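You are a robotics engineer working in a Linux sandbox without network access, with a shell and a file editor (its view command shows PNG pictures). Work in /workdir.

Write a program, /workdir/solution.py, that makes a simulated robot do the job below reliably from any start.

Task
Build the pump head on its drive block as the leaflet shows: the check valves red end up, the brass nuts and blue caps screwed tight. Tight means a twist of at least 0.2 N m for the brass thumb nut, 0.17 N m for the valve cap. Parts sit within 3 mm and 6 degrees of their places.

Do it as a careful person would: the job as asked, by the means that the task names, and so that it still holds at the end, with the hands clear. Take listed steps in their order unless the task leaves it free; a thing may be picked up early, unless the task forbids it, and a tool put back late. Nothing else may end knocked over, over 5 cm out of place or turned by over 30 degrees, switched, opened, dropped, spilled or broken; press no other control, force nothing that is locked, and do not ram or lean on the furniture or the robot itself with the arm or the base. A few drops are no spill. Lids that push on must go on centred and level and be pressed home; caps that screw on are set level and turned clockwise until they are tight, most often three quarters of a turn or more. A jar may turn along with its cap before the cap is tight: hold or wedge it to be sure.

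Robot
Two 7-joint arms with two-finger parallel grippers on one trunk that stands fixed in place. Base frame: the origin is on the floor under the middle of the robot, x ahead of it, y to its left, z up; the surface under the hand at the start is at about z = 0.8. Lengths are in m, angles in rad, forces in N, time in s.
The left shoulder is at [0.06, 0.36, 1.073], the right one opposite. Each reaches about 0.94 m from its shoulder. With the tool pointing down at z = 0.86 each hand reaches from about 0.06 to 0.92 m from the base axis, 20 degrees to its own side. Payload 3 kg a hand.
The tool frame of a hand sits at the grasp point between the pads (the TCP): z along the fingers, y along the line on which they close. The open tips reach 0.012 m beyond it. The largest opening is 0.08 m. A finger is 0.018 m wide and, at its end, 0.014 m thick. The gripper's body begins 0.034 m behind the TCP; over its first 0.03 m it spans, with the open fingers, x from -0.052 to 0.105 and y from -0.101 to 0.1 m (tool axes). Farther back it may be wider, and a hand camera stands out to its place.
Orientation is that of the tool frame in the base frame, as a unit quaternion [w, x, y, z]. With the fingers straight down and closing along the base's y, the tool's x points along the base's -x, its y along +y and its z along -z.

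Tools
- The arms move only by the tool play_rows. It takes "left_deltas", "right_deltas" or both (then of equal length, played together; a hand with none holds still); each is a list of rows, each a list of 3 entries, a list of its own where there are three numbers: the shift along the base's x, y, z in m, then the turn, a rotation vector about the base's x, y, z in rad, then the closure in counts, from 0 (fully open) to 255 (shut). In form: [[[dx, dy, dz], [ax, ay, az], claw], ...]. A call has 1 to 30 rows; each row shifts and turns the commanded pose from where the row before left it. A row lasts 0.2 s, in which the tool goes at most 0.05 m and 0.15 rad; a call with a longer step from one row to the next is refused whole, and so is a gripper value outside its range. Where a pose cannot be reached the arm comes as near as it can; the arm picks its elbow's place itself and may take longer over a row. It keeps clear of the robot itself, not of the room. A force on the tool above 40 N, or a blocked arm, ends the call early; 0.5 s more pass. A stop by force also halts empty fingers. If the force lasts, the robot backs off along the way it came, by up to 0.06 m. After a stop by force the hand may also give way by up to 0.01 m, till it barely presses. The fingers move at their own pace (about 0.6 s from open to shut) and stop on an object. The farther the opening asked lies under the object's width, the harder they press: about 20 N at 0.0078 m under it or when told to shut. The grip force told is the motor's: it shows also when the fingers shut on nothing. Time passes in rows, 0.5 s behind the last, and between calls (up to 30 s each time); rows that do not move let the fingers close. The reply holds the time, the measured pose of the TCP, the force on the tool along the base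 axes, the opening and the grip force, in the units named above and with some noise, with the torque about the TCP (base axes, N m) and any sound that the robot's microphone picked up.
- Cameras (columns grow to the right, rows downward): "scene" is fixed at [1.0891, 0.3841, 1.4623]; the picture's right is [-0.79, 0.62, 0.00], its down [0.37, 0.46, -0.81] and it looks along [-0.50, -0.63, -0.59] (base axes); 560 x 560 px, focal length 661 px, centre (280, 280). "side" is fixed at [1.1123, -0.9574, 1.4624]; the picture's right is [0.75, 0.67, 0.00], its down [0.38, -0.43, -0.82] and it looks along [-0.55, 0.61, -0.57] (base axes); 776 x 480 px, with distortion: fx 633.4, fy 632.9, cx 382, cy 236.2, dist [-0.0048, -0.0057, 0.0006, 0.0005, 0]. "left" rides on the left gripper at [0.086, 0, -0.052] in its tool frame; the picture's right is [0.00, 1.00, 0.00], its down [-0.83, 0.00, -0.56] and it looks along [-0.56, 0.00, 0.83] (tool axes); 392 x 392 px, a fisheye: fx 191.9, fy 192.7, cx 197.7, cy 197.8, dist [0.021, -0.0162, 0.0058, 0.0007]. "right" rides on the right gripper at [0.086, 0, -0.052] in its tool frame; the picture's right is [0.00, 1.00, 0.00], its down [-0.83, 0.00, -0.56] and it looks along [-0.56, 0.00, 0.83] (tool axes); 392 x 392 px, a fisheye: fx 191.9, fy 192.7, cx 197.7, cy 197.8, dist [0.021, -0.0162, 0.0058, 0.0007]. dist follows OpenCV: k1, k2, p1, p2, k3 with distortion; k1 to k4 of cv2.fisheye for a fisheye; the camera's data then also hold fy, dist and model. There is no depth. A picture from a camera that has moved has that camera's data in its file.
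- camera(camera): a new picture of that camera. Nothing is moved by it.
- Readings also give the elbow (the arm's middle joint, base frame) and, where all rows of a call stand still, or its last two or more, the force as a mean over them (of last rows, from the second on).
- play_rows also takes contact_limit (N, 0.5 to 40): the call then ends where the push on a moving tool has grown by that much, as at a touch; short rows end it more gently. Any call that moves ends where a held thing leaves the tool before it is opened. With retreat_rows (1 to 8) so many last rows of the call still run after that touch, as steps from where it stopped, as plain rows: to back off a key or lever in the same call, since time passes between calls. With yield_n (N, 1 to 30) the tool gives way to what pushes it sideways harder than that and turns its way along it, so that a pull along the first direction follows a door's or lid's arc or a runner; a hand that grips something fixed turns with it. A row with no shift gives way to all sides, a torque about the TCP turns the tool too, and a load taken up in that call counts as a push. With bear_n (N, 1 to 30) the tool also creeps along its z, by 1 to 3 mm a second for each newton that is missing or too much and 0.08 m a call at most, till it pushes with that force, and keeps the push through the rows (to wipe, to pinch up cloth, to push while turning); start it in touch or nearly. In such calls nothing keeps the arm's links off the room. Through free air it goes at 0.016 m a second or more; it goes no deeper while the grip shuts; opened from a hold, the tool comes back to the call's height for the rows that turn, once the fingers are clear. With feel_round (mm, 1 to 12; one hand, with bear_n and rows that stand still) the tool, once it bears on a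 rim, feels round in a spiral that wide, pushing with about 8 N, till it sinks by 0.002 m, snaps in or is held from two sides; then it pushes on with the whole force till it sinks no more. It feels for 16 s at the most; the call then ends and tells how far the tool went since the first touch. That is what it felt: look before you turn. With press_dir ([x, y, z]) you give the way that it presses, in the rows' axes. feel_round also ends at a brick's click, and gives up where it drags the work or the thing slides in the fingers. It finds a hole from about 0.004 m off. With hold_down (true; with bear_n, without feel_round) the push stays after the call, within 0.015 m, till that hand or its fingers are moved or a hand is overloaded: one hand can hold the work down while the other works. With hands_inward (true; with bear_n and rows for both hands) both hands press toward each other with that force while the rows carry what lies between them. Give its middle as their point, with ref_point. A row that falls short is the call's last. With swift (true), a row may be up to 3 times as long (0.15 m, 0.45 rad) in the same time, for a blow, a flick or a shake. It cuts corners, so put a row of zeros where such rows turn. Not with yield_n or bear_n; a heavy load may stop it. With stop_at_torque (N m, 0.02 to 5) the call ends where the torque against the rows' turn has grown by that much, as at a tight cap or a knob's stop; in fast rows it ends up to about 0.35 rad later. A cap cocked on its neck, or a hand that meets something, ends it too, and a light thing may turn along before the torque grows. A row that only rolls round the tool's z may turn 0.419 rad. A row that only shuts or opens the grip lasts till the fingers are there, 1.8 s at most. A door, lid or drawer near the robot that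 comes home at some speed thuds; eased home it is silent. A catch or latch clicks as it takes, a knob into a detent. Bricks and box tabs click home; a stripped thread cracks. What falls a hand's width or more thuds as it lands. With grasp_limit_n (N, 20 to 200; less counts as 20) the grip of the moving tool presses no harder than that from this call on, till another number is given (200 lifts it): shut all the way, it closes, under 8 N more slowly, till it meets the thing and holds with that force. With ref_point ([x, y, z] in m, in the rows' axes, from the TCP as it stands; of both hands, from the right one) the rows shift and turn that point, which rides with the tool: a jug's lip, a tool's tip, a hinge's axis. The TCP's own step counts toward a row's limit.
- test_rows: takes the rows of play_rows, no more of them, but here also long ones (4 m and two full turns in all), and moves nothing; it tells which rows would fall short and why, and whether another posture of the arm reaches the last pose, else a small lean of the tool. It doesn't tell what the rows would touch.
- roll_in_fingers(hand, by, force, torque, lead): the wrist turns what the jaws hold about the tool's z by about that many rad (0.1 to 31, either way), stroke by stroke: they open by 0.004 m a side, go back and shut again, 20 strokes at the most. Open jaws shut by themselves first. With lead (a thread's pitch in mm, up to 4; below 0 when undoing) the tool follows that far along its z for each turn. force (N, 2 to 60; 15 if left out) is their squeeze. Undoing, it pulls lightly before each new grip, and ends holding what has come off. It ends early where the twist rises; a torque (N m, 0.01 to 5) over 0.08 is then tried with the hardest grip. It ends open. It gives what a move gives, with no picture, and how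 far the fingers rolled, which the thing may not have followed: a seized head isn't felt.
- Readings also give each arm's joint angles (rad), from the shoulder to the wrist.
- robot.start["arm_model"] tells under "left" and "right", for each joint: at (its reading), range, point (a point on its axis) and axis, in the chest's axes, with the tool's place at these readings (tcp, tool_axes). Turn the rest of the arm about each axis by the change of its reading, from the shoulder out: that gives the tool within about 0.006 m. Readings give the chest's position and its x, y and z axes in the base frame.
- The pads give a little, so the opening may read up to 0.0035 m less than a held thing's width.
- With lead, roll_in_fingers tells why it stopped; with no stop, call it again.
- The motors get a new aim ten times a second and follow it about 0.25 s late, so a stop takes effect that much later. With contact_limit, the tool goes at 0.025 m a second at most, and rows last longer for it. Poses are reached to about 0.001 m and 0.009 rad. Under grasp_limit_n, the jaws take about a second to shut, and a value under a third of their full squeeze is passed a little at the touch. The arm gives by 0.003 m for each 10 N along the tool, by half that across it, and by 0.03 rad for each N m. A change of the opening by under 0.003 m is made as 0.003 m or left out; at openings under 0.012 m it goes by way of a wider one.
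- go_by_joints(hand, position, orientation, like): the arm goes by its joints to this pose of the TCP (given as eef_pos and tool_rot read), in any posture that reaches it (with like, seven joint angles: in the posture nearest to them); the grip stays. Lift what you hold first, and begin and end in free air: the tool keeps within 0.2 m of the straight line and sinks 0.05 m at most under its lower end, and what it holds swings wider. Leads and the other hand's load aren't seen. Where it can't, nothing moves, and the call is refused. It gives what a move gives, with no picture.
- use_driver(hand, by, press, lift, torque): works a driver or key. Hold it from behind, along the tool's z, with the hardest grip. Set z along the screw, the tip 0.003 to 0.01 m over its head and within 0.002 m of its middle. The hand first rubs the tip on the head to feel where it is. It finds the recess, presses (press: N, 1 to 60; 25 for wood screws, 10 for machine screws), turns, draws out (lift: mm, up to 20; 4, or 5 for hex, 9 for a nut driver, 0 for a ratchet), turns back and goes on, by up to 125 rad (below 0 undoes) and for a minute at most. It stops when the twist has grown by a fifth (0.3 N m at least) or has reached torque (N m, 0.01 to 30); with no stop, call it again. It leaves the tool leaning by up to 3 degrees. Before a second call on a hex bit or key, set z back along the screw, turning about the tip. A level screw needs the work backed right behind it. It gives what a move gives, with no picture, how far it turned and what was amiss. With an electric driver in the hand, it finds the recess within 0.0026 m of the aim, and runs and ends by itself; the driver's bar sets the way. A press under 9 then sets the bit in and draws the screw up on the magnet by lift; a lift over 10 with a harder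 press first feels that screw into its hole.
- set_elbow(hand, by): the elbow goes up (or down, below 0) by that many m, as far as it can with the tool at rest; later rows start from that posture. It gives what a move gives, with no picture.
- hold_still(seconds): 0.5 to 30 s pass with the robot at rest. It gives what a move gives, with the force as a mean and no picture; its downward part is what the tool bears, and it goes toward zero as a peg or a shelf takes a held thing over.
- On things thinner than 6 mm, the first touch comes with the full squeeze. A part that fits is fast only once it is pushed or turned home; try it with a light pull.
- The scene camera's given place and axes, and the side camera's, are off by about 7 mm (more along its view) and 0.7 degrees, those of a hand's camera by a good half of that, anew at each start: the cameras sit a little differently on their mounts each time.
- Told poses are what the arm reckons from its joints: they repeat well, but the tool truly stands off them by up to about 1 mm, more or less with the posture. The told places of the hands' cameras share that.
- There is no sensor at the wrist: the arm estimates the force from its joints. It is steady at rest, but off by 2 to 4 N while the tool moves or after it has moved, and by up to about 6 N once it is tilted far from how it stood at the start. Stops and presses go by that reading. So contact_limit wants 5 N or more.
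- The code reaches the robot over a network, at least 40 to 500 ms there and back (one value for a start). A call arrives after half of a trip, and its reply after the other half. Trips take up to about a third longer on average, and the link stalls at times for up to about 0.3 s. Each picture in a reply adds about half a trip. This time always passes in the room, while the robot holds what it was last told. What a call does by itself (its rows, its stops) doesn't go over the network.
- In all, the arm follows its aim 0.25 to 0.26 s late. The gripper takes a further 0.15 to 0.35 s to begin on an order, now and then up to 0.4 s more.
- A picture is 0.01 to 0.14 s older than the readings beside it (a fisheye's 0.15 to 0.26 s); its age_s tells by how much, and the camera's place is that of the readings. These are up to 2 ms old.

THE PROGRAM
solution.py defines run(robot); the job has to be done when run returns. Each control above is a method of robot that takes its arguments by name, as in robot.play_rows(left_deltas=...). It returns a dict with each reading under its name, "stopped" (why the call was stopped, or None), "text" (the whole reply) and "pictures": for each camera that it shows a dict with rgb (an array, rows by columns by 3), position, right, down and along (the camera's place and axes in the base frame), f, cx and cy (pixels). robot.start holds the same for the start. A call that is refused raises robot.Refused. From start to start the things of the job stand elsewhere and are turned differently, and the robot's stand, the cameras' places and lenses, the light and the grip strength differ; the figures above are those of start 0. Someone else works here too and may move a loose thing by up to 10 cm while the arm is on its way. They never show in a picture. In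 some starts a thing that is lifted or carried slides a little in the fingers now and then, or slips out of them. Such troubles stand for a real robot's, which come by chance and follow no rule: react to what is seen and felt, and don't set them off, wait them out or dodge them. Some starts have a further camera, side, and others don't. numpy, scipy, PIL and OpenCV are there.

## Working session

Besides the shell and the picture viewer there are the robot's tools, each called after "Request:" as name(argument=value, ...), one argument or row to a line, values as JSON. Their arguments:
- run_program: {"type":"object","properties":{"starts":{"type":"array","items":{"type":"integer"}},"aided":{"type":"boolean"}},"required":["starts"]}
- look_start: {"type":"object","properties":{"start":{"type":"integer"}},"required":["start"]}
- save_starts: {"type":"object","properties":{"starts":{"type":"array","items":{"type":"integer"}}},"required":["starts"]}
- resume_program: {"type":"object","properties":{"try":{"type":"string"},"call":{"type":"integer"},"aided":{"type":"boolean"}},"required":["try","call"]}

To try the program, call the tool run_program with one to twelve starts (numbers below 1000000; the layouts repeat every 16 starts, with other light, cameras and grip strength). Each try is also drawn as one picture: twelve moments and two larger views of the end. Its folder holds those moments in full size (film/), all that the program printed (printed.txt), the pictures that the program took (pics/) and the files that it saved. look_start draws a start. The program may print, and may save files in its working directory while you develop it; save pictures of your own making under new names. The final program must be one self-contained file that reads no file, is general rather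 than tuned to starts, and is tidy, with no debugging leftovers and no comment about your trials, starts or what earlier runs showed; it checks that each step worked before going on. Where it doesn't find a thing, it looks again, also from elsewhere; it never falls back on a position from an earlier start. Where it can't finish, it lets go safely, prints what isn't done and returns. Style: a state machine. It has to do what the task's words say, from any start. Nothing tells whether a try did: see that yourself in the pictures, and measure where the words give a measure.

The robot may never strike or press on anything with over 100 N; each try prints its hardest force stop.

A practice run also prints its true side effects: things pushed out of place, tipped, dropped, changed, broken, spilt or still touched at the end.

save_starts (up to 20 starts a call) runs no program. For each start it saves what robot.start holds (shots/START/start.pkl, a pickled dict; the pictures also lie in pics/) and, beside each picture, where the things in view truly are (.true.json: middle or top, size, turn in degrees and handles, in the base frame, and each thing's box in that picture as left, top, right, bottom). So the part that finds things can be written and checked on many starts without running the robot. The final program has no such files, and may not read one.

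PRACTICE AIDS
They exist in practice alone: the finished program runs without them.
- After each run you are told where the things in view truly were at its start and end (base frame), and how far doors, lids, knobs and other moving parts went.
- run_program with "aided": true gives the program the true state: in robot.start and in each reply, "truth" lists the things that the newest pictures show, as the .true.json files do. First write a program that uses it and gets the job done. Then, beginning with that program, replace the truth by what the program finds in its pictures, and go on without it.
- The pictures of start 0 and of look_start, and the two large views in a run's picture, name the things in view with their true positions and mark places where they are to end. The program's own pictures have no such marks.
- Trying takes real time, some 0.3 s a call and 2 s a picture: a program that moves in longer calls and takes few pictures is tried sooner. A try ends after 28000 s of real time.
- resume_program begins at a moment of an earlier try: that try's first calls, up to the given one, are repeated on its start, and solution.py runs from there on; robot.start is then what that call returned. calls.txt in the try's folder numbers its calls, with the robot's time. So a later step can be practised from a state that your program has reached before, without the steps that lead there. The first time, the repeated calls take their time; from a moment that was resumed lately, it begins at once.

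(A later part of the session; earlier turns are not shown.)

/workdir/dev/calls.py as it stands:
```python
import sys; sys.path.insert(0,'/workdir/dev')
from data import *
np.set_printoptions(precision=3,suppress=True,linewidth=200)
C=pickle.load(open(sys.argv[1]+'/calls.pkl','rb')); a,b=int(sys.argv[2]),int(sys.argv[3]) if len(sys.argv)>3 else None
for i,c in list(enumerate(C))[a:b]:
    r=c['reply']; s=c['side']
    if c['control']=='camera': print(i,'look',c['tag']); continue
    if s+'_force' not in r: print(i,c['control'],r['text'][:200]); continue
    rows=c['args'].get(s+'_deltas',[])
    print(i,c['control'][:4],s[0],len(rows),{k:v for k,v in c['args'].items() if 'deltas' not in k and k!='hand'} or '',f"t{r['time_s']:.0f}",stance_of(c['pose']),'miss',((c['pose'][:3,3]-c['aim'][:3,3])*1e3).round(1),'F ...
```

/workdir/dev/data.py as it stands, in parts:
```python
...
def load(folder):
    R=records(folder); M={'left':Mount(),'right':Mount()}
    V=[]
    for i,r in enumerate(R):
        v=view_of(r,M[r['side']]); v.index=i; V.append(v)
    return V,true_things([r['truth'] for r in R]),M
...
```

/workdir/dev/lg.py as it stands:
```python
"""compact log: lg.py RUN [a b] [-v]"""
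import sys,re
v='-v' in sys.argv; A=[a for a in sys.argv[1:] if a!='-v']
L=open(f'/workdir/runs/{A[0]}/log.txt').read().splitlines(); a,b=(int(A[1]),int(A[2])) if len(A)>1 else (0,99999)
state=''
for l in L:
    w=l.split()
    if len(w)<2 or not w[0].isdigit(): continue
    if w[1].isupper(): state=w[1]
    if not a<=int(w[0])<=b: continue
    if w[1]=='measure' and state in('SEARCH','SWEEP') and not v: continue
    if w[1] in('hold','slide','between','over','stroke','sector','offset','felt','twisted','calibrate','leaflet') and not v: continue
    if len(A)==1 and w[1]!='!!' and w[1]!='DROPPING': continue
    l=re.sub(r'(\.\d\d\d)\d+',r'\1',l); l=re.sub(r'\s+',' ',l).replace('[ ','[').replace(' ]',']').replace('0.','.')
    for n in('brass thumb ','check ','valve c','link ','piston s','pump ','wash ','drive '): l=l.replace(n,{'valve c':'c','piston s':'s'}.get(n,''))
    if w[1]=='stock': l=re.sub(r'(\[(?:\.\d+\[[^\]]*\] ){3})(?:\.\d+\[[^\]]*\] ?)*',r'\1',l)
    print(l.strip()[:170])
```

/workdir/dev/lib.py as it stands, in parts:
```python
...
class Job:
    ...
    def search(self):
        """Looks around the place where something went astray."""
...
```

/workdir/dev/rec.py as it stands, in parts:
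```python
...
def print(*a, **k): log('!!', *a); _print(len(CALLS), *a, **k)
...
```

```bash
cd /workdir; cat /tmp/f8a.log; python dev/lg.py 046_start153 200 262; python dev/calls.py runs/046_start153 250 263 q; python dev/lg.py 046_start144 205 305
```

```text
BAD 028_37_0247_s_piston true t90 5s good 0.31/t90/z0/d1 | bad 0.35/t90/z28/d277 0.30/t90/z28/d265
BAD 028_42_0109_s_piston true t73 9s good 0.41/t71/z0/d2 | bad 0.40/t90/z15/d34 0.38/t90/z15/d34
BAD 028_43_0320_s_cap true t0 44s good 0.31/t0/z0/d1 | bad 0.26/t180/z0/d1 0.21/t90/z0/d4
BAD 028_43_0367_e_cap true t0 15s good 0.24/t0/z0/d1 | bad 0.20/t180/z0/d1 0.18/t90/z0/d4
BAD 028_43_0863_s_cap true t12 29s good  | bad 0.27/t0/z0/d3 0.24/t90/z0/d10
BAD 028_47_0114_s_piston true t54 36s good 0.42/t51/z0/d2 | bad 0.38/t93/z8/d149 0.35/t90/z15/d169
BAD 028_47_0143_e_piston true t54 21s good 0.34/t50/z0/d3 | bad 0.27/t27/z19/d205 0.26/t32/z17/d212
BAD 028_47_0317_e_piston true t90 4s good 0.37/t90/z0/d2 | bad 0.37/t103/z3/d6 0.31/t99/z7/d8
BAD 028_47_0646_s_capillary true t59 82s good  | bad 0.36/t45/z0/d9 0.35/t67/z3/d17
138 of 147
207 !! DROPPING plate tries 1
207 !! carry: the plate has left the fingers
207 RECOVER t409 plate@[.703 -.191 .934]/83.4
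208 REVIEW t411 plate@[.703 -.191 .934]/83.4
216 measure block [.2 .1 .4] merit .69 [#70 #71 #72] <true [. .6 -.9] z.8 yaw-116 tilt0>
216 review .000 plate@[.714 -.221 .873]/63.5 <true [-74.9 24.8 -126.8] z.8 yaw-87 tilt171>
216 SEARCH t422 plate@[.703 -.191 .934]/83.4
226 stock plate [.72[.629 -.167] .71[.629 -.167] .70[.629 -.167] ] <true [-74.9 24.8 -126.8] z.8 yaw-87 tilt171>
226 EXAMINE t438 plate@[.627 -.166 .826]/92.8
236 stock plate [.69[.629 -.167] .68[.629 -.167] .66[.629 -.167] ] <true [. .1 -.1] z.8 yaw-87 tilt171>
236 PLAN t491 plate@[.627 -.166 .825]/92.7
236 APPROACH t491 plate@[.627 -.166 .825]/92.7 right [.627 -.148 .828 -1.513 -.2 .08] spot (array([.432, .304, .878]), 1.57, array([.43, .31, .86, -.41, 1.29, .]))
242 measure plate [-.4 -.1 -.2] merit .79 [#82 #83 #84] <true [.2 .2 .2] z.8 yaw-87 tilt171>
242 PICK t530 plate@[.627 -.166 .825]/92.6
253 SET_DOWN t545 plate@[.626 -.166 .851]/91.8 right [.627 -.148 .828 -1.515 -.2 .08] spot (array([.432, .304, .878]), 1.57, array([.43, .31, .86, -.41, 1.29, .]))
260 !! set_down: the right arm did not get through (out of reach)
260 RECOVER t564 plate@[.431 .303 .878]/66.5
261 !! recover: the right arm did not get through (out of reach)
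261 RECOVER t565 plate@[.431 .303 .878]/66.5
262 !! recover: the right arm did not get through (out of reach)
262 RECOVER t566 plate@[.431 .303 .878]/66.5
250 play r 1 {'grasp_limit_n': 200} t543 [ 0.626 -0.149  0.828 -1.517 -0.201  0.081] miss [-0.1 -0.9  0. ] F [-1.3, 1.7, -1.3] w 0.0321 q [ 0.14  0.51  0.2   2.1   0.19  0.41 -1.48] 
251 play r 4  t545 [ 0.626 -0.149  0.854 -1.517 -0.202  0.082] miss [-0.6 -0.4 25.3] F [-0.9, 0.3, -4.1] w 0.032 q [ 0.14  0.46  0.2   2.11  0.19  0.46 -1.47] 
252 look pick
253 play r 16  t550 [ 0.523  0.089  0.905 -0.941  0.581  0.044] miss [-103.6  237.6   51.9] F [-0.2, 0.9, -1.8] w 0.032 q [ 0.84  0.56  0.08  1.72 -0.7   1.1  -0.9 ] 
254 play r 16  t554 [ 0.429  0.305  0.88  -0.416  1.294  0.006] miss [-93.7 216.3 -24.6] F [0.6, 3.1, -2.9] w 0.032 q [ 1.36  1.18 -0.08  0.95 -1.18  1.53 -1.  ] 
255 play r 20 {'contact_limit': 6} t557 [ 0.43   0.306  0.861 -0.416  1.294  0.006] miss [  1.4   0.5 -19.4] F [1.2, 4.0, -0.3] w 0.032 q [ 1.36  1.23 -0.08  0.91 -1.18  1.52 -0.99] stopped in row 13 (right hand): the force on the tool changed by as much as was asked; the
256 play r 11 {'contact_limit': 6} t559 [ 0.429  0.305  0.861 -0.427  1.295  0.018] miss [-0.8 -0.2  0.1] F [0.0, 3.7, 0.2] w 0.032 q [ 1.36  1.23 -0.08  0.91 -1.18  1.52 -0.99] stopped in row 3 (right hand): the force on the tool changed by as much as was asked; the 
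257 play r 1  t560 [ 0.429  0.305  0.861 -0.427  1.295  0.018] miss [0. 0. 0.] F [0.1, 3.8, -0.2] w 0.049 q [ 1.36  1.23 -0.08  0.91 -1.18  1.52 -0.99] 
258 play r 11  t563 [ 0.394  0.321  0.872 -0.43   1.296  0.017] miss [-35.3  15.3  11. ] F [1.0, 2.7, -1.8] w 0.049 q [ 1.41  1.25 -0.07  0.85 -1.16  1.59 -1.01] 
259 play r 6  t564 [ 0.394  0.321  0.872 -0.427  1.295  0.018] miss [ 0. -0. -0.] F [0.9, 2.6, -1.7] w 0.049 q [ 1.41  1.25 -0.07  0.85 -1.16  1.59 -1.01] 
260 play r 6  t565 [ 0.394  0.321  0.872 -0.43   1.296  0.017] miss [0.  0.  0.1] F [1.1, 2.8, -1.8] w 0.049 q [ 1.41  1.25 -0.07  0.85 -1.16  1.59 -1.01] 
261 play r 6  t566 [ 0.394  0.321  0.872 -0.427  1.295  0.018] miss [0. 0. 0.] F [1.3, 2.8, -1.8] w 0.049 q [ 1.41  1.25 -0.07  0.85 -1.16  1.59 -1.01] 
262 play r 6  t567 [ 0.394  0.321  0.872 -0.427  1.295  0.018] miss [0. 0. 0.] F [1.0, 2.7, -1.7] w 0.049 q [ 1.41  1.25 -0.07  0.85 -1.16  1.59 -1.01] 
211 !! DROPPING plate tries 1
211 !! carry: the plate has left the fingers
211 RECOVER t340 plate@[.653 -.290 .935]/15.7
212 REVIEW t342 plate@[.653 -.290 .935]/15.7
221 measure block [-.2 -.1 .5] merit .63 [#77 #78 #79] <true [-.1 -1. -1.] z.8 yaw94 tilt0>
221 review .119 plate@[.619 -.277 .896]/94.8 <true [59.9 -12.9 -126.5] z.8 yaw-47 tilt171>
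221 SEARCH t355 plate@[.653 -.290 .935]/15.7
231 stock plate [.72[.713 -.302] .71[.713 -.302] .70[.713 -.302] ] <true [59.9 -12.9 -126.5] z.8 yaw-47 tilt171>
231 EXAMINE t368 plate@[.715 -.301 .827]/132.8
239 stock plate [.69[.713 -.302] .69[.713 -.302] .68[.713 -.302] ] <true [-.4 -1.1 -.9] z.8 yaw-47 tilt171>
239 PLAN t412 plate@[.714 -.302 .827]/-47.3
239 APPROACH t412 plate@[.714 -.302 .827]/-47.3 right [.716 -.304 .831 -.812 -.35 .] spot (array([.431, .283, .878]), 1.57, array([.43, .28, .88, -.29, 1.32, -.]))
245 measure plate [.2 -.4 -.3] merit .79 [#89 #90 #91] <true [-.6 -.3 -.3] z.8 yaw-47 tilt171>
245 PICK t446 plate@[.715 -.302 .827]/-47.3
254 SET_DOWN t456 plate@[.714 -.302 .851]/-46.5 right [.716 -.304 .831 -.812 -.35 .] spot (array([.431, .283, .878]), 1.57, array([.43, .28, .88, -.29, 1.32, -.]))
260 !! set_down: the right arm did not get through (out of reach)
260 RECOVER t474 plate@[.431 .282 .878]/73.4
261 SEARCH t476 plate@[.431 .282 .878]/73.4
262 PLAN t477 plate@[.431 .282 .878]/73.4
262 APPROACH t477 plate@[.431 .282 .878]/73.4 right [.449 .277 .919 -.289 -.58 .] spot (array([.44, .3 , .8]), .0, array([.4 , .31, .82, -.29, .99, .]))
270 measure plate [2. .7 .4] merit .67 [#94 #95 #96] <true [-.7 -.9 -.5] z.8 yaw157 tilt90>
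270 PICK t493 plate@[.433 .283 .878]/67.7
279 SET_DOWN t503 plate@[.433 .283 .902]/11.6 right [.451 .276 .919 -.39 -.58 .] spot (array([.44, .3 , .8]), .0, array([.4 , .31, .82, -.29, .99, .]))
284 PLAN t516 plate@[.44 .3 .8]/163.4
284 APPROACH t516 plate@[.44 .3 .8]/163.4 right [.44 .3 .822 -.289 . .] spot None
292 measure plate [. .8 .7] merit .84 [#99 #100 #101] <true [-. -.8 -.7] z.8 yaw164 tilt0>
292 PICK t526 plate@[.44 .300 .8]/163.8
305 !! DROPPING plate tries 3
305 !! carry: the plate has left the fingers
305 RECOVER t548 plate@[.597 -.261 .935]/121.7
```

```bash
cd /workdir; python - <<'E'
import pickle
for run,ks in(('046_start153',(258,259)),('046_start144',(258,259,260)),('046_start146',(420,421,422))):
    C=pickle.load(open(f'runs/{run}/calls.pkl','rb'))
    for k in ks:
        t=C[k]['reply']['text']; print(run,k,C[k]['tag'],C[k]['reply']['stopped'],'|',t[:t.find('time_s')][:420].replace('\n',' '),C[k]['reply']['right_elbow'],C[k]['reply']['right_eef_pos'],C[k]['reply']['left_eef_pos'],C[k]['reply']['left_elbow'])
E
python dev/lg.py 046_start146 353 470; python dev/lg.py 046_start157 500 740
```

```text
046_start153 258 set_down None |  [0.1171, -0.0391, 1.095] [0.3936, 0.3207, 0.8716] [0.4602, 0.5506, 1.1808] [0.0149, 0.369, 1.396]
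046_start153 259 set_down None |  [0.1171, -0.0391, 1.095] [0.3936, 0.3207, 0.8715] [0.4602, 0.5506, 1.1808] [0.0149, 0.369, 1.396]
046_start144 258 set_down None |  [0.1678, -0.0681, 1.171] [0.4281, 0.2837, 0.8798] [0.4591, 0.5487, 1.1804] [0.0211, 0.3512, 1.397]
046_start144 259 set_down None |  [0.1558, -0.0647, 1.1752] [0.3994, 0.2917, 0.8868] [0.4592, 0.5487, 1.1804] [0.0211, 0.3512, 1.397]
046_start144 260 recover None |  [0.1531, -0.0761, 1.203] [0.4003, 0.292, 0.9364] [0.4591, 0.5487, 1.1804] [0.0211, 0.3512, 1.397]
046_start146 420 set_down None |  [0.169, -0.058, 1.1351] [0.429, 0.2858, 0.8791] [0.4604, 0.5487, 1.1811] [0.0091, 0.3862, 1.3951]
046_start146 421 set_down None |  [0.1541, -0.0531, 1.1309] [0.3997, 0.2978, 0.8851] [0.4603, 0.5488, 1.1811] [0.0091, 0.3862, 1.3951]
046_start146 422 recover None |  [0.1539, -0.0609, 1.1642] [0.3999, 0.2976, 0.9358] [0.4604, 0.5487, 1.1811] [0.0091, 0.3862, 1.3951]
353 !! DROPPING plate tries 3
353 !! carry: the plate has left the fingers
353 RECOVER t626 plate@[.644 -.333 .935]/-57.6
354 REVIEW t628 plate@[.644 -.333 .935]/-57.6
362 measure block [-.5 -.1 .2] merit .67 [#111 #112 #113] <true [-.2 1. -.7] z.8 yaw89 tilt0>
362 review .061 plate@[.661 -.307 .897]/-9.7 <true [-85.4 -54.1 -135.] z.8 yaw-52 tilt180>
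362 SEARCH t639 plate@[.644 -.333 .935]/-57.6
372 stock plate [.73[.56 -.389] .67[.56 -.389] .38[.566 -.385] ] <true [-85.4 -54.1 -135.] z.8 yaw-52 tilt180>
372 EXAMINE t653 plate@[.559 -.388 .818]/127.9
380 stock plate [.73[.559 -.389] .67[.559 -.389] .36[.564 -.385] ] <true [-.5 .6 .] z.8 yaw-52 tilt180>
380 PLAN t674 plate@[.559 -.388 .818]/127.7
380 APPROACH t674 plate@[.559 -.388 .818]/127.7 right [.559 -.389 .822 -.912 . .] spot (array([.5 , -.36 , .818]), 3.14, array([.5 , -.36, .82, -.91, -. , .]))
386 measure plate [.1 .2 .] merit .81 [#123 #124 #125] <true [-.4 .7 -.] z.8 yaw-52 tilt180>
386 PICK t692 plate@[.559 -.388 .818]/127.7
395 SET_DOWN t703 plate@[.559 -.389 .843]/127.8 right [.559 -.389 .822 -.913 -. .] spot (array([.5 , -.36 , .818]), 3.14, array([.5 , -.36, .82, -.91, -. , .]))
400 PLAN t714 plate@[.5 -.36 .818]/127.7
400 APPROACH t714 plate@[.5 -.36 .818]/127.7 right [.501 -.361 .822 -.912 -.2 .] spot (array([.432, .283, .878]), 1.57, array([.43, .28, .88, -.39, 1.37, .]))
407 measure plate [.7 .3 .] merit .79 [#128 #129 #130] <true [-.6 .7 -.] z.8 yaw-52 tilt180>
407 PICK t722 plate@[.500 -.359 .818]/127.7
415 SET_DOWN t731 plate@[.500 -.359 .842]/127.8 right [.501 -.361 .822 -.913 -.2 .] spot (array([.432, .283, .878]), 1.57, array([.43, .28, .88, -.39, 1.37, .]))
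422 !! set_down: the right arm did not get through (out of reach)
422 RECOVER t750 plate@[.431 .283 .878]/67.7
423 SEARCH t752 plate@[.431 .283 .878]/67.7
437 PLAN t778 plate@[.432 .284 .878]/67.5
437 APPROACH t778 plate@[.432 .284 .878]/67.5 right [.45 .277 .919 -.393 -.58 .] spot (array([.44, .3 , .8]), .0, array([.4 , .32, .82, -.39, .99, .]))
447 measure plate [.9 .2 .4] merit .63 [#138 #139 #140] <true [-2.5 1. -.4] z.8 yaw158 tilt90>
447 PICK t796 plate@[.433 .284 .878]/67.7
457 SET_DOWN t807 plate@[.433 .284 .902]/54.0 right [.451 .277 .919 -.389 -.58 .] spot (array([.44, .3 , .8]), .0, array([.4 , .32, .82, -.39, .99, .]))
462 PLAN t821 plate@[.44 .3 .8]/-22.5
462 APPROACH t821 plate@[.44 .3 .8]/-22.5 right [.44 .3 .822 -.393 . .] spot None
506 !! DROPPING head tries 0
506 !! carry: the head has left the fingers
506 RECOVER t1176 head@[.603 -.055 .934]/14.5
507 REVIEW t1178 head@[.603 -.055 .934]/14.5
515 measure block [-.1 -.2 -.3] merit .72 [#164 #165 #166] <true [-.7 -1. -.2] z.8 yaw142 tilt0>
515 review .142 head@[.6 -.087 .882]/142.2 <true [72.1 7. -139.7] z.8 yaw140 tilt90>
515 SEARCH t1192 head@[.603 -.055 .934]/14.5
525 stock head [.47[.676 .015] .46[.677 .017] .44[.677 .016] ] <true [72.1 7. -139.7] z.8 yaw140 tilt90>
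525 EXAMINE t1210 head@[.689 .031 .816]/-4.0
538 stock head [.46[.676 .015] .41[.675 .014] .39[.676 .015] ] <true [-1.3 -1.4 -.] z.8 yaw140 tilt90>
538 PLAN t1274 head@[.689 .031 .816]/-4.0
538 APPROACH t1274 head@[.689 .031 .816]/-4.0 left [.642 .013 .822 .873 .48 .] spot (array([.44, .3 , .8]), .0, array([.42, .32, .86, .87, -.94, .]))
545 measure head [-.7 -1.5 -1.8] merit .68 [#176 #177 #178] <true [-.4 .4 1.6] z.8 yaw140 tilt90>
545 PICK t1319 head@[.688 .029 .816]/-4.1
556 !! the head has slid in the fingers
556 SET_DOWN t1335 head@[.686 .029 .827]/-39.5 left [.641 .012 .822 .871 .48 .] spot (array([.44, .3 , .8]), .0, array([.42, .32, .86, .87, -.94, .]))
562 PLAN t1353 head@[.44 .3 .8]/-4.0
562 APPROACH t1353 head@[.44 .3 .8]/-4.0 right [.44 .3 .822 -.698 . .] spot None
571 measure head [-4.2 -3.3 .] merit .14 [#181 #182 #183] <true [-15.8 -15.7 -.] z.8 yaw124 tilt0>
571 !! the head is not where it was
571 SEARCH t1375 head@[.44 .3 .8]/-4.0
582 stock head [.68[.421 .282] .35[.394 .324] .34[.449 .241] ] <true [-2. -19. -.] z.8 yaw124 tilt0>
582 EXAMINE t1400 head@[.421 .282 .8]/123.5
595 stock head [.72[.421 .282] .38[.393 .323] .36[.449 .24] ] <true [-1.3 -1.2 -.] z.8 yaw124 tilt0>
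595 PLAN t1437 head@[.421 .281 .8]/123.6
595 APPROACH t1437 head@[.421 .281 .8]/123.6 right [.421 .282 .822 -.985 . .] spot None
605 measure head [-.1 .4 .8] merit .74 [#192 #193 #194] <true [-.9 -1.1 -.8] z.8 yaw124 tilt0>
605 PICK t1462 head@[.420 .282 .8]/123.6
614 !! DROPPING head tries 3
614 !! carry: the head has left the fingers
614 RECOVER t1485 head@[.602 -.077 .934]/-164.8
615 REVIEW t1487 head@[.602 -.077 .934]/-164.8
624 measure block [.2 .1 .3] merit .52 [#197 #198 #199] <true [-.9 -.9 -.8] z.8 yaw142 tilt0>
624 review .133 head@[.601 -.088 .875]/142.1 <true [13.2 -5.1 -71.9] z.868 yaw-128 tilt90>
624 SEARCH t1504 head@[.602 -.077 .934]/-164.8
634 stock head [.46[.616 -.081] .45[.616 -.081] .37[.616 -.081] ] <true [13.2 -5.1 -71.9] z.868 yaw-128 tilt90>
634 EXAMINE t1522 head@[.599 -.068 .884]/52.1
646 stock head [.51[.616 -.081] .50[.616 -.081] .41[.616 -.081] ] <true [-.3 -1.9 -.] z.868 yaw-128 tilt90>
646 PLAN t1582 head@[.599 -.068 .884]/52.3
646 APPROACH t1582 head@[.599 -.068 .884]/52.3 right [.649 -.075 .891 -.659 -.2 .] spot (array([.44, .3 , .8]), .0, array([.44, .33, .84, -.13, 1.37, .]))
652 measure head [-.8 -.2 -.] merit .53 [#209 #210 #211] <true [.3 -1.9 .] z.868 yaw-128 tilt90>
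652 PICK t1621 head@[.599 -.068 .884]/52.4
663 SET_DOWN t1637 head@[.597 -.066 .908]/52.2 right [.648 -.075 .891 -.657 -.2 .] spot (array([.44, .3 , .8]), .0, array([.44, .33, .84, -.13, 1.37, .]))
663 !! set_down: the right arm has no clear way
663 RECOVER t1637 head@[.597 -.066 .908]/52.2
663 SET_DOWN t1637 head@[.597 -.066 .908]/52.2 right [.648 -.075 .891 -.657 -.2 .] spot (array([.44, .3 , .8]), .0, array([.42, .32, .84, .39, 1.37, .]))
670 PLAN t1664 head@[.44 .3 .8]/112.4
670 APPROACH t1664 head@[.44 .3 .8]/112.4 right [.44 .3 .822 -1.179 . .] spot None
679 measure head [2.2 .8 .2] merit .25 [#214 #215 #216] <true [6.8 2.3 -.2] z.8 yaw-51 tilt0>
679 !! the head is not where it was
679 SEARCH t1696 head@[.44 .3 .8]/112.4
685 stock head [.61[.45 .304] .29[.481 .265] .28[.427 .332] ] <true [9. 3. -.] z.8 yaw-51 tilt0>
685 EXAMINE t1712 head@[.449 .304 .8]/128.9
698 stock head [.70[.449 .303] .37[.418 .342] .36[.481 .265] ] <true [-.9 -1.1 -.] z.8 yaw-51 tilt0>
698 PLAN t1754 head@[.449 .303 .8]/129.0
698 APPROACH t1754 head@[.449 .303 .8]/129.0 right [.449 .303 .822 -.89 . .] spot None
707 measure head [.3 .4 .9] merit .73 [#224 #225 #226] <true [-.5 -.7 -.9] z.8 yaw-51 tilt0>
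707 PICK t1777 head@[.449 .303 .8]/129.0
717 CARRY t1792 head@[.449 .302 .825]/128.8
723 measure block [.2 .2 .5] merit .76 [#229 #230 #231] <true [-.8 -1.3 -1.] z.8 yaw142 tilt0>
723 INSERT t1805 head@[.600 -.088 .929]/142.1
728 insert .068 -4.800 <true [-.5 -1. .8] z.868 yaw-38 tilt0>
728 LET_GO t1816 head@[.600 -.088 .868]/142.2
729 INSPECT t1817 head@[.600 -.087 .868]/142.0
737 measure block [.4 . .4] merit .76 [#233 #234 #235] <true [-1.1 -1.2 -.9] z.8 yaw142 tilt0>
737 seated .720 [.000 -. .000] [#233 #234 #235] <true [-1.1 -1.2 -.] z.868 yaw-38 tilt0>
737 FINISH t1829
740 !! done: all parts are seated, and the nuts and caps took their twist
```

```bash
cd /workdir; cat > dev/w4.py <<'E'
import pickle,glob,numpy as np,re,collections
np.set_printoptions(precision=3,suppress=True,linewidth=170)
ok=[];bad=[]
for f in sorted(glob.glob('runs/0[34]*/calls.pkl')):
    C=pickle.load(open(f,'rb')); last=-9
    for k,c in enumerate(C):
        if c['control']!='play_rows': continue
        e=np.array(c['reply'][c['side']+'_elbow']); t=c['reply']['text']
        if 'out of reach' in t:
            if k>last+2: bad.append((f[5:17],k,c['tag'],c['side'][0],e,c['pose'][:3,3],re.search(r'[^\n]*out of reach[^\n]*',t)[0][:230]))
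            last=k
        else: ok.append((np.hypot(*e[:2]),e,f[5:17],k,c['tag'],c['pose'][:3,3]))
print(len(ok),np.histogram([o[0] for o in ok],[0,.12,.14,.16,.18,.2,.22,.24,.26,.3,1])[0])
for b in bad[-22:]: print(*b)
print(collections.Counter(o[4] for o in ok if o[0]<.22))
for o in sorted(ok,key=lambda o:o[0])[:60:6]: print(*o)
E
timeout 500 python dev/w4.py | cut -c1-330
```

```text
57175 [    6    15    22    17    38    61    73   111   813 56019]
046_start144 259 set_down r [ 0.156 -0.065  1.175] [0.399 0.292 0.887] right hand out of reach, approached as far as the arm can: row 7 (row 7: the arm would meet the other arm; short by 0.005 m and 0.0 rad)
046_start146 421 set_down r [ 0.154 -0.053  1.131] [0.4   0.298 0.885] right hand out of reach, approached as far as the arm can: row 7 (row 7: the arm would meet the other arm; short by 0.003 m and 0.0 rad)
046_start153 259 set_down r [ 0.117 -0.039  1.095] [0.394 0.321 0.872] right hand out of reach, approached as far as the arm can: row 1 (row 1: the arm would meet the other arm; short by 0.013 m and 0.0 rad)
Counter({'set_down': 71, 'approach': 37, 'pick': 30, 'search': 9, 'return_leaflet': 4, 'examine': 3, 'recover': 3, 'finish': 1, 'sweep': 1})
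0.06351724175371597 [0.017 0.061 1.197] 040_start6/c 502 set_down [ 0.452 -0.064  0.865]
0.12151131634543344 [ 0.094 -0.077  1.232] 040_start8/c 625 set_down [0.393 0.277 0.903]
0.12580143083447023 [ 0.115 -0.051  1.163] 046_start144 279 set_down [0.401 0.312 0.841]
0.13660527076214884 [0.11  0.081 1.234] 040_start6/c 506 set_down [ 0.421 -0.09   0.854]
0.14122754688799208 [ 0.134 -0.045  1.119] 041_start128 300 set_down [0.398 0.321 0.899]
0.14504137340772805 [0.106 0.099 1.264] 040_start6/c 508 approach [ 0.421 -0.089  0.903]
0.15249095055117204 [ 0.146 -0.045  1.086] 041_start128 297 set_down [0.432 0.304 0.833]
0.1590628806478746 [ 0.151 -0.05   1.124] 046_start146 460 set_down [0.372 0.328 0.843]
0.1655113893362025 [ 0.154 -0.061  1.164] 046_start146 423 search [0.4   0.298 0.936]
0.17412354809157776 [ 0.149 -0.09   1.233] 033_start67/ 1597 approach [0.368 0.306 0.88 ]
```

```bash
cd /workdir && ls && ls src dev && wc -l src/* && ls runs | tail -20
```

```text
__pycache__
dev
old
pics
runs
shots
solution.py
src
start0
v
dev:
aided.py
atplace.py
base.py
bench.py
blind.py
build.sh
cab.py
calls.py
cands
corr0.pkl
d1.py
d2.py
d3.py
data.py
dropdata.py
dropper.py
e_cap.py
e_drag.py
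e_far.py
e_hand.py
e_high.py
e_mech.py
e_noise.py
e_nut.py
e_sem.py
ed.py
f1.py
f2.py
f3.py
f4.py
f5.py
f6.py
f7.py
f8.py
f9.py
fall.py
falls
falls.pkl
far.py
final.py
g1.py
h1.py
inhand.py
judge.py
k1.py
k2.py
k3.py
k4.py
keys.py
lg.py
lib.py
m0.py
mix.py
mock.py
moved.py
onblock.py
ortho.py
p1.py
p2.py
pics.py
placed.py
plans.py
r1.py
r2.py
rec.py
replan.py
s1.py
s2.py
s3.py
show.py
skip.py
slips.py
t1.py
t2.py
tail.py
top.py
tr.py
tv.py
u1.py
u2.py
u3.py
u4.py
u5.py
u6.py
u7.py
u8.py
u9.py
v1.py
w1.py
w2.py
w3.py
w4.py
y1.py
y2.py
y3.py
y4.py
y5.py
y6.py
z1.py

src:
00_head.py
10_shapes.py
20_view.py
30_find.py
35_scene.py
40_arm.py
50_plan.py
60_job.py
    90 src/00_head.py
   280 src/10_shapes.py
   260 src/20_view.py
   218 src/30_find.py
   225 src/35_scene.py
   457 src/40_arm.py
   287 src/50_plan.py
   786 src/60_job.py
  2603 total
043_start150
043_start151
044_start150
044_start151
045_start156
045_start157
045_start158
045_start159
045_start160
045_start161
045_start162
045_start163
045_start164
045_start165
045_start166
045_start167
046_start144
046_start146
046_start153
046_start157
```

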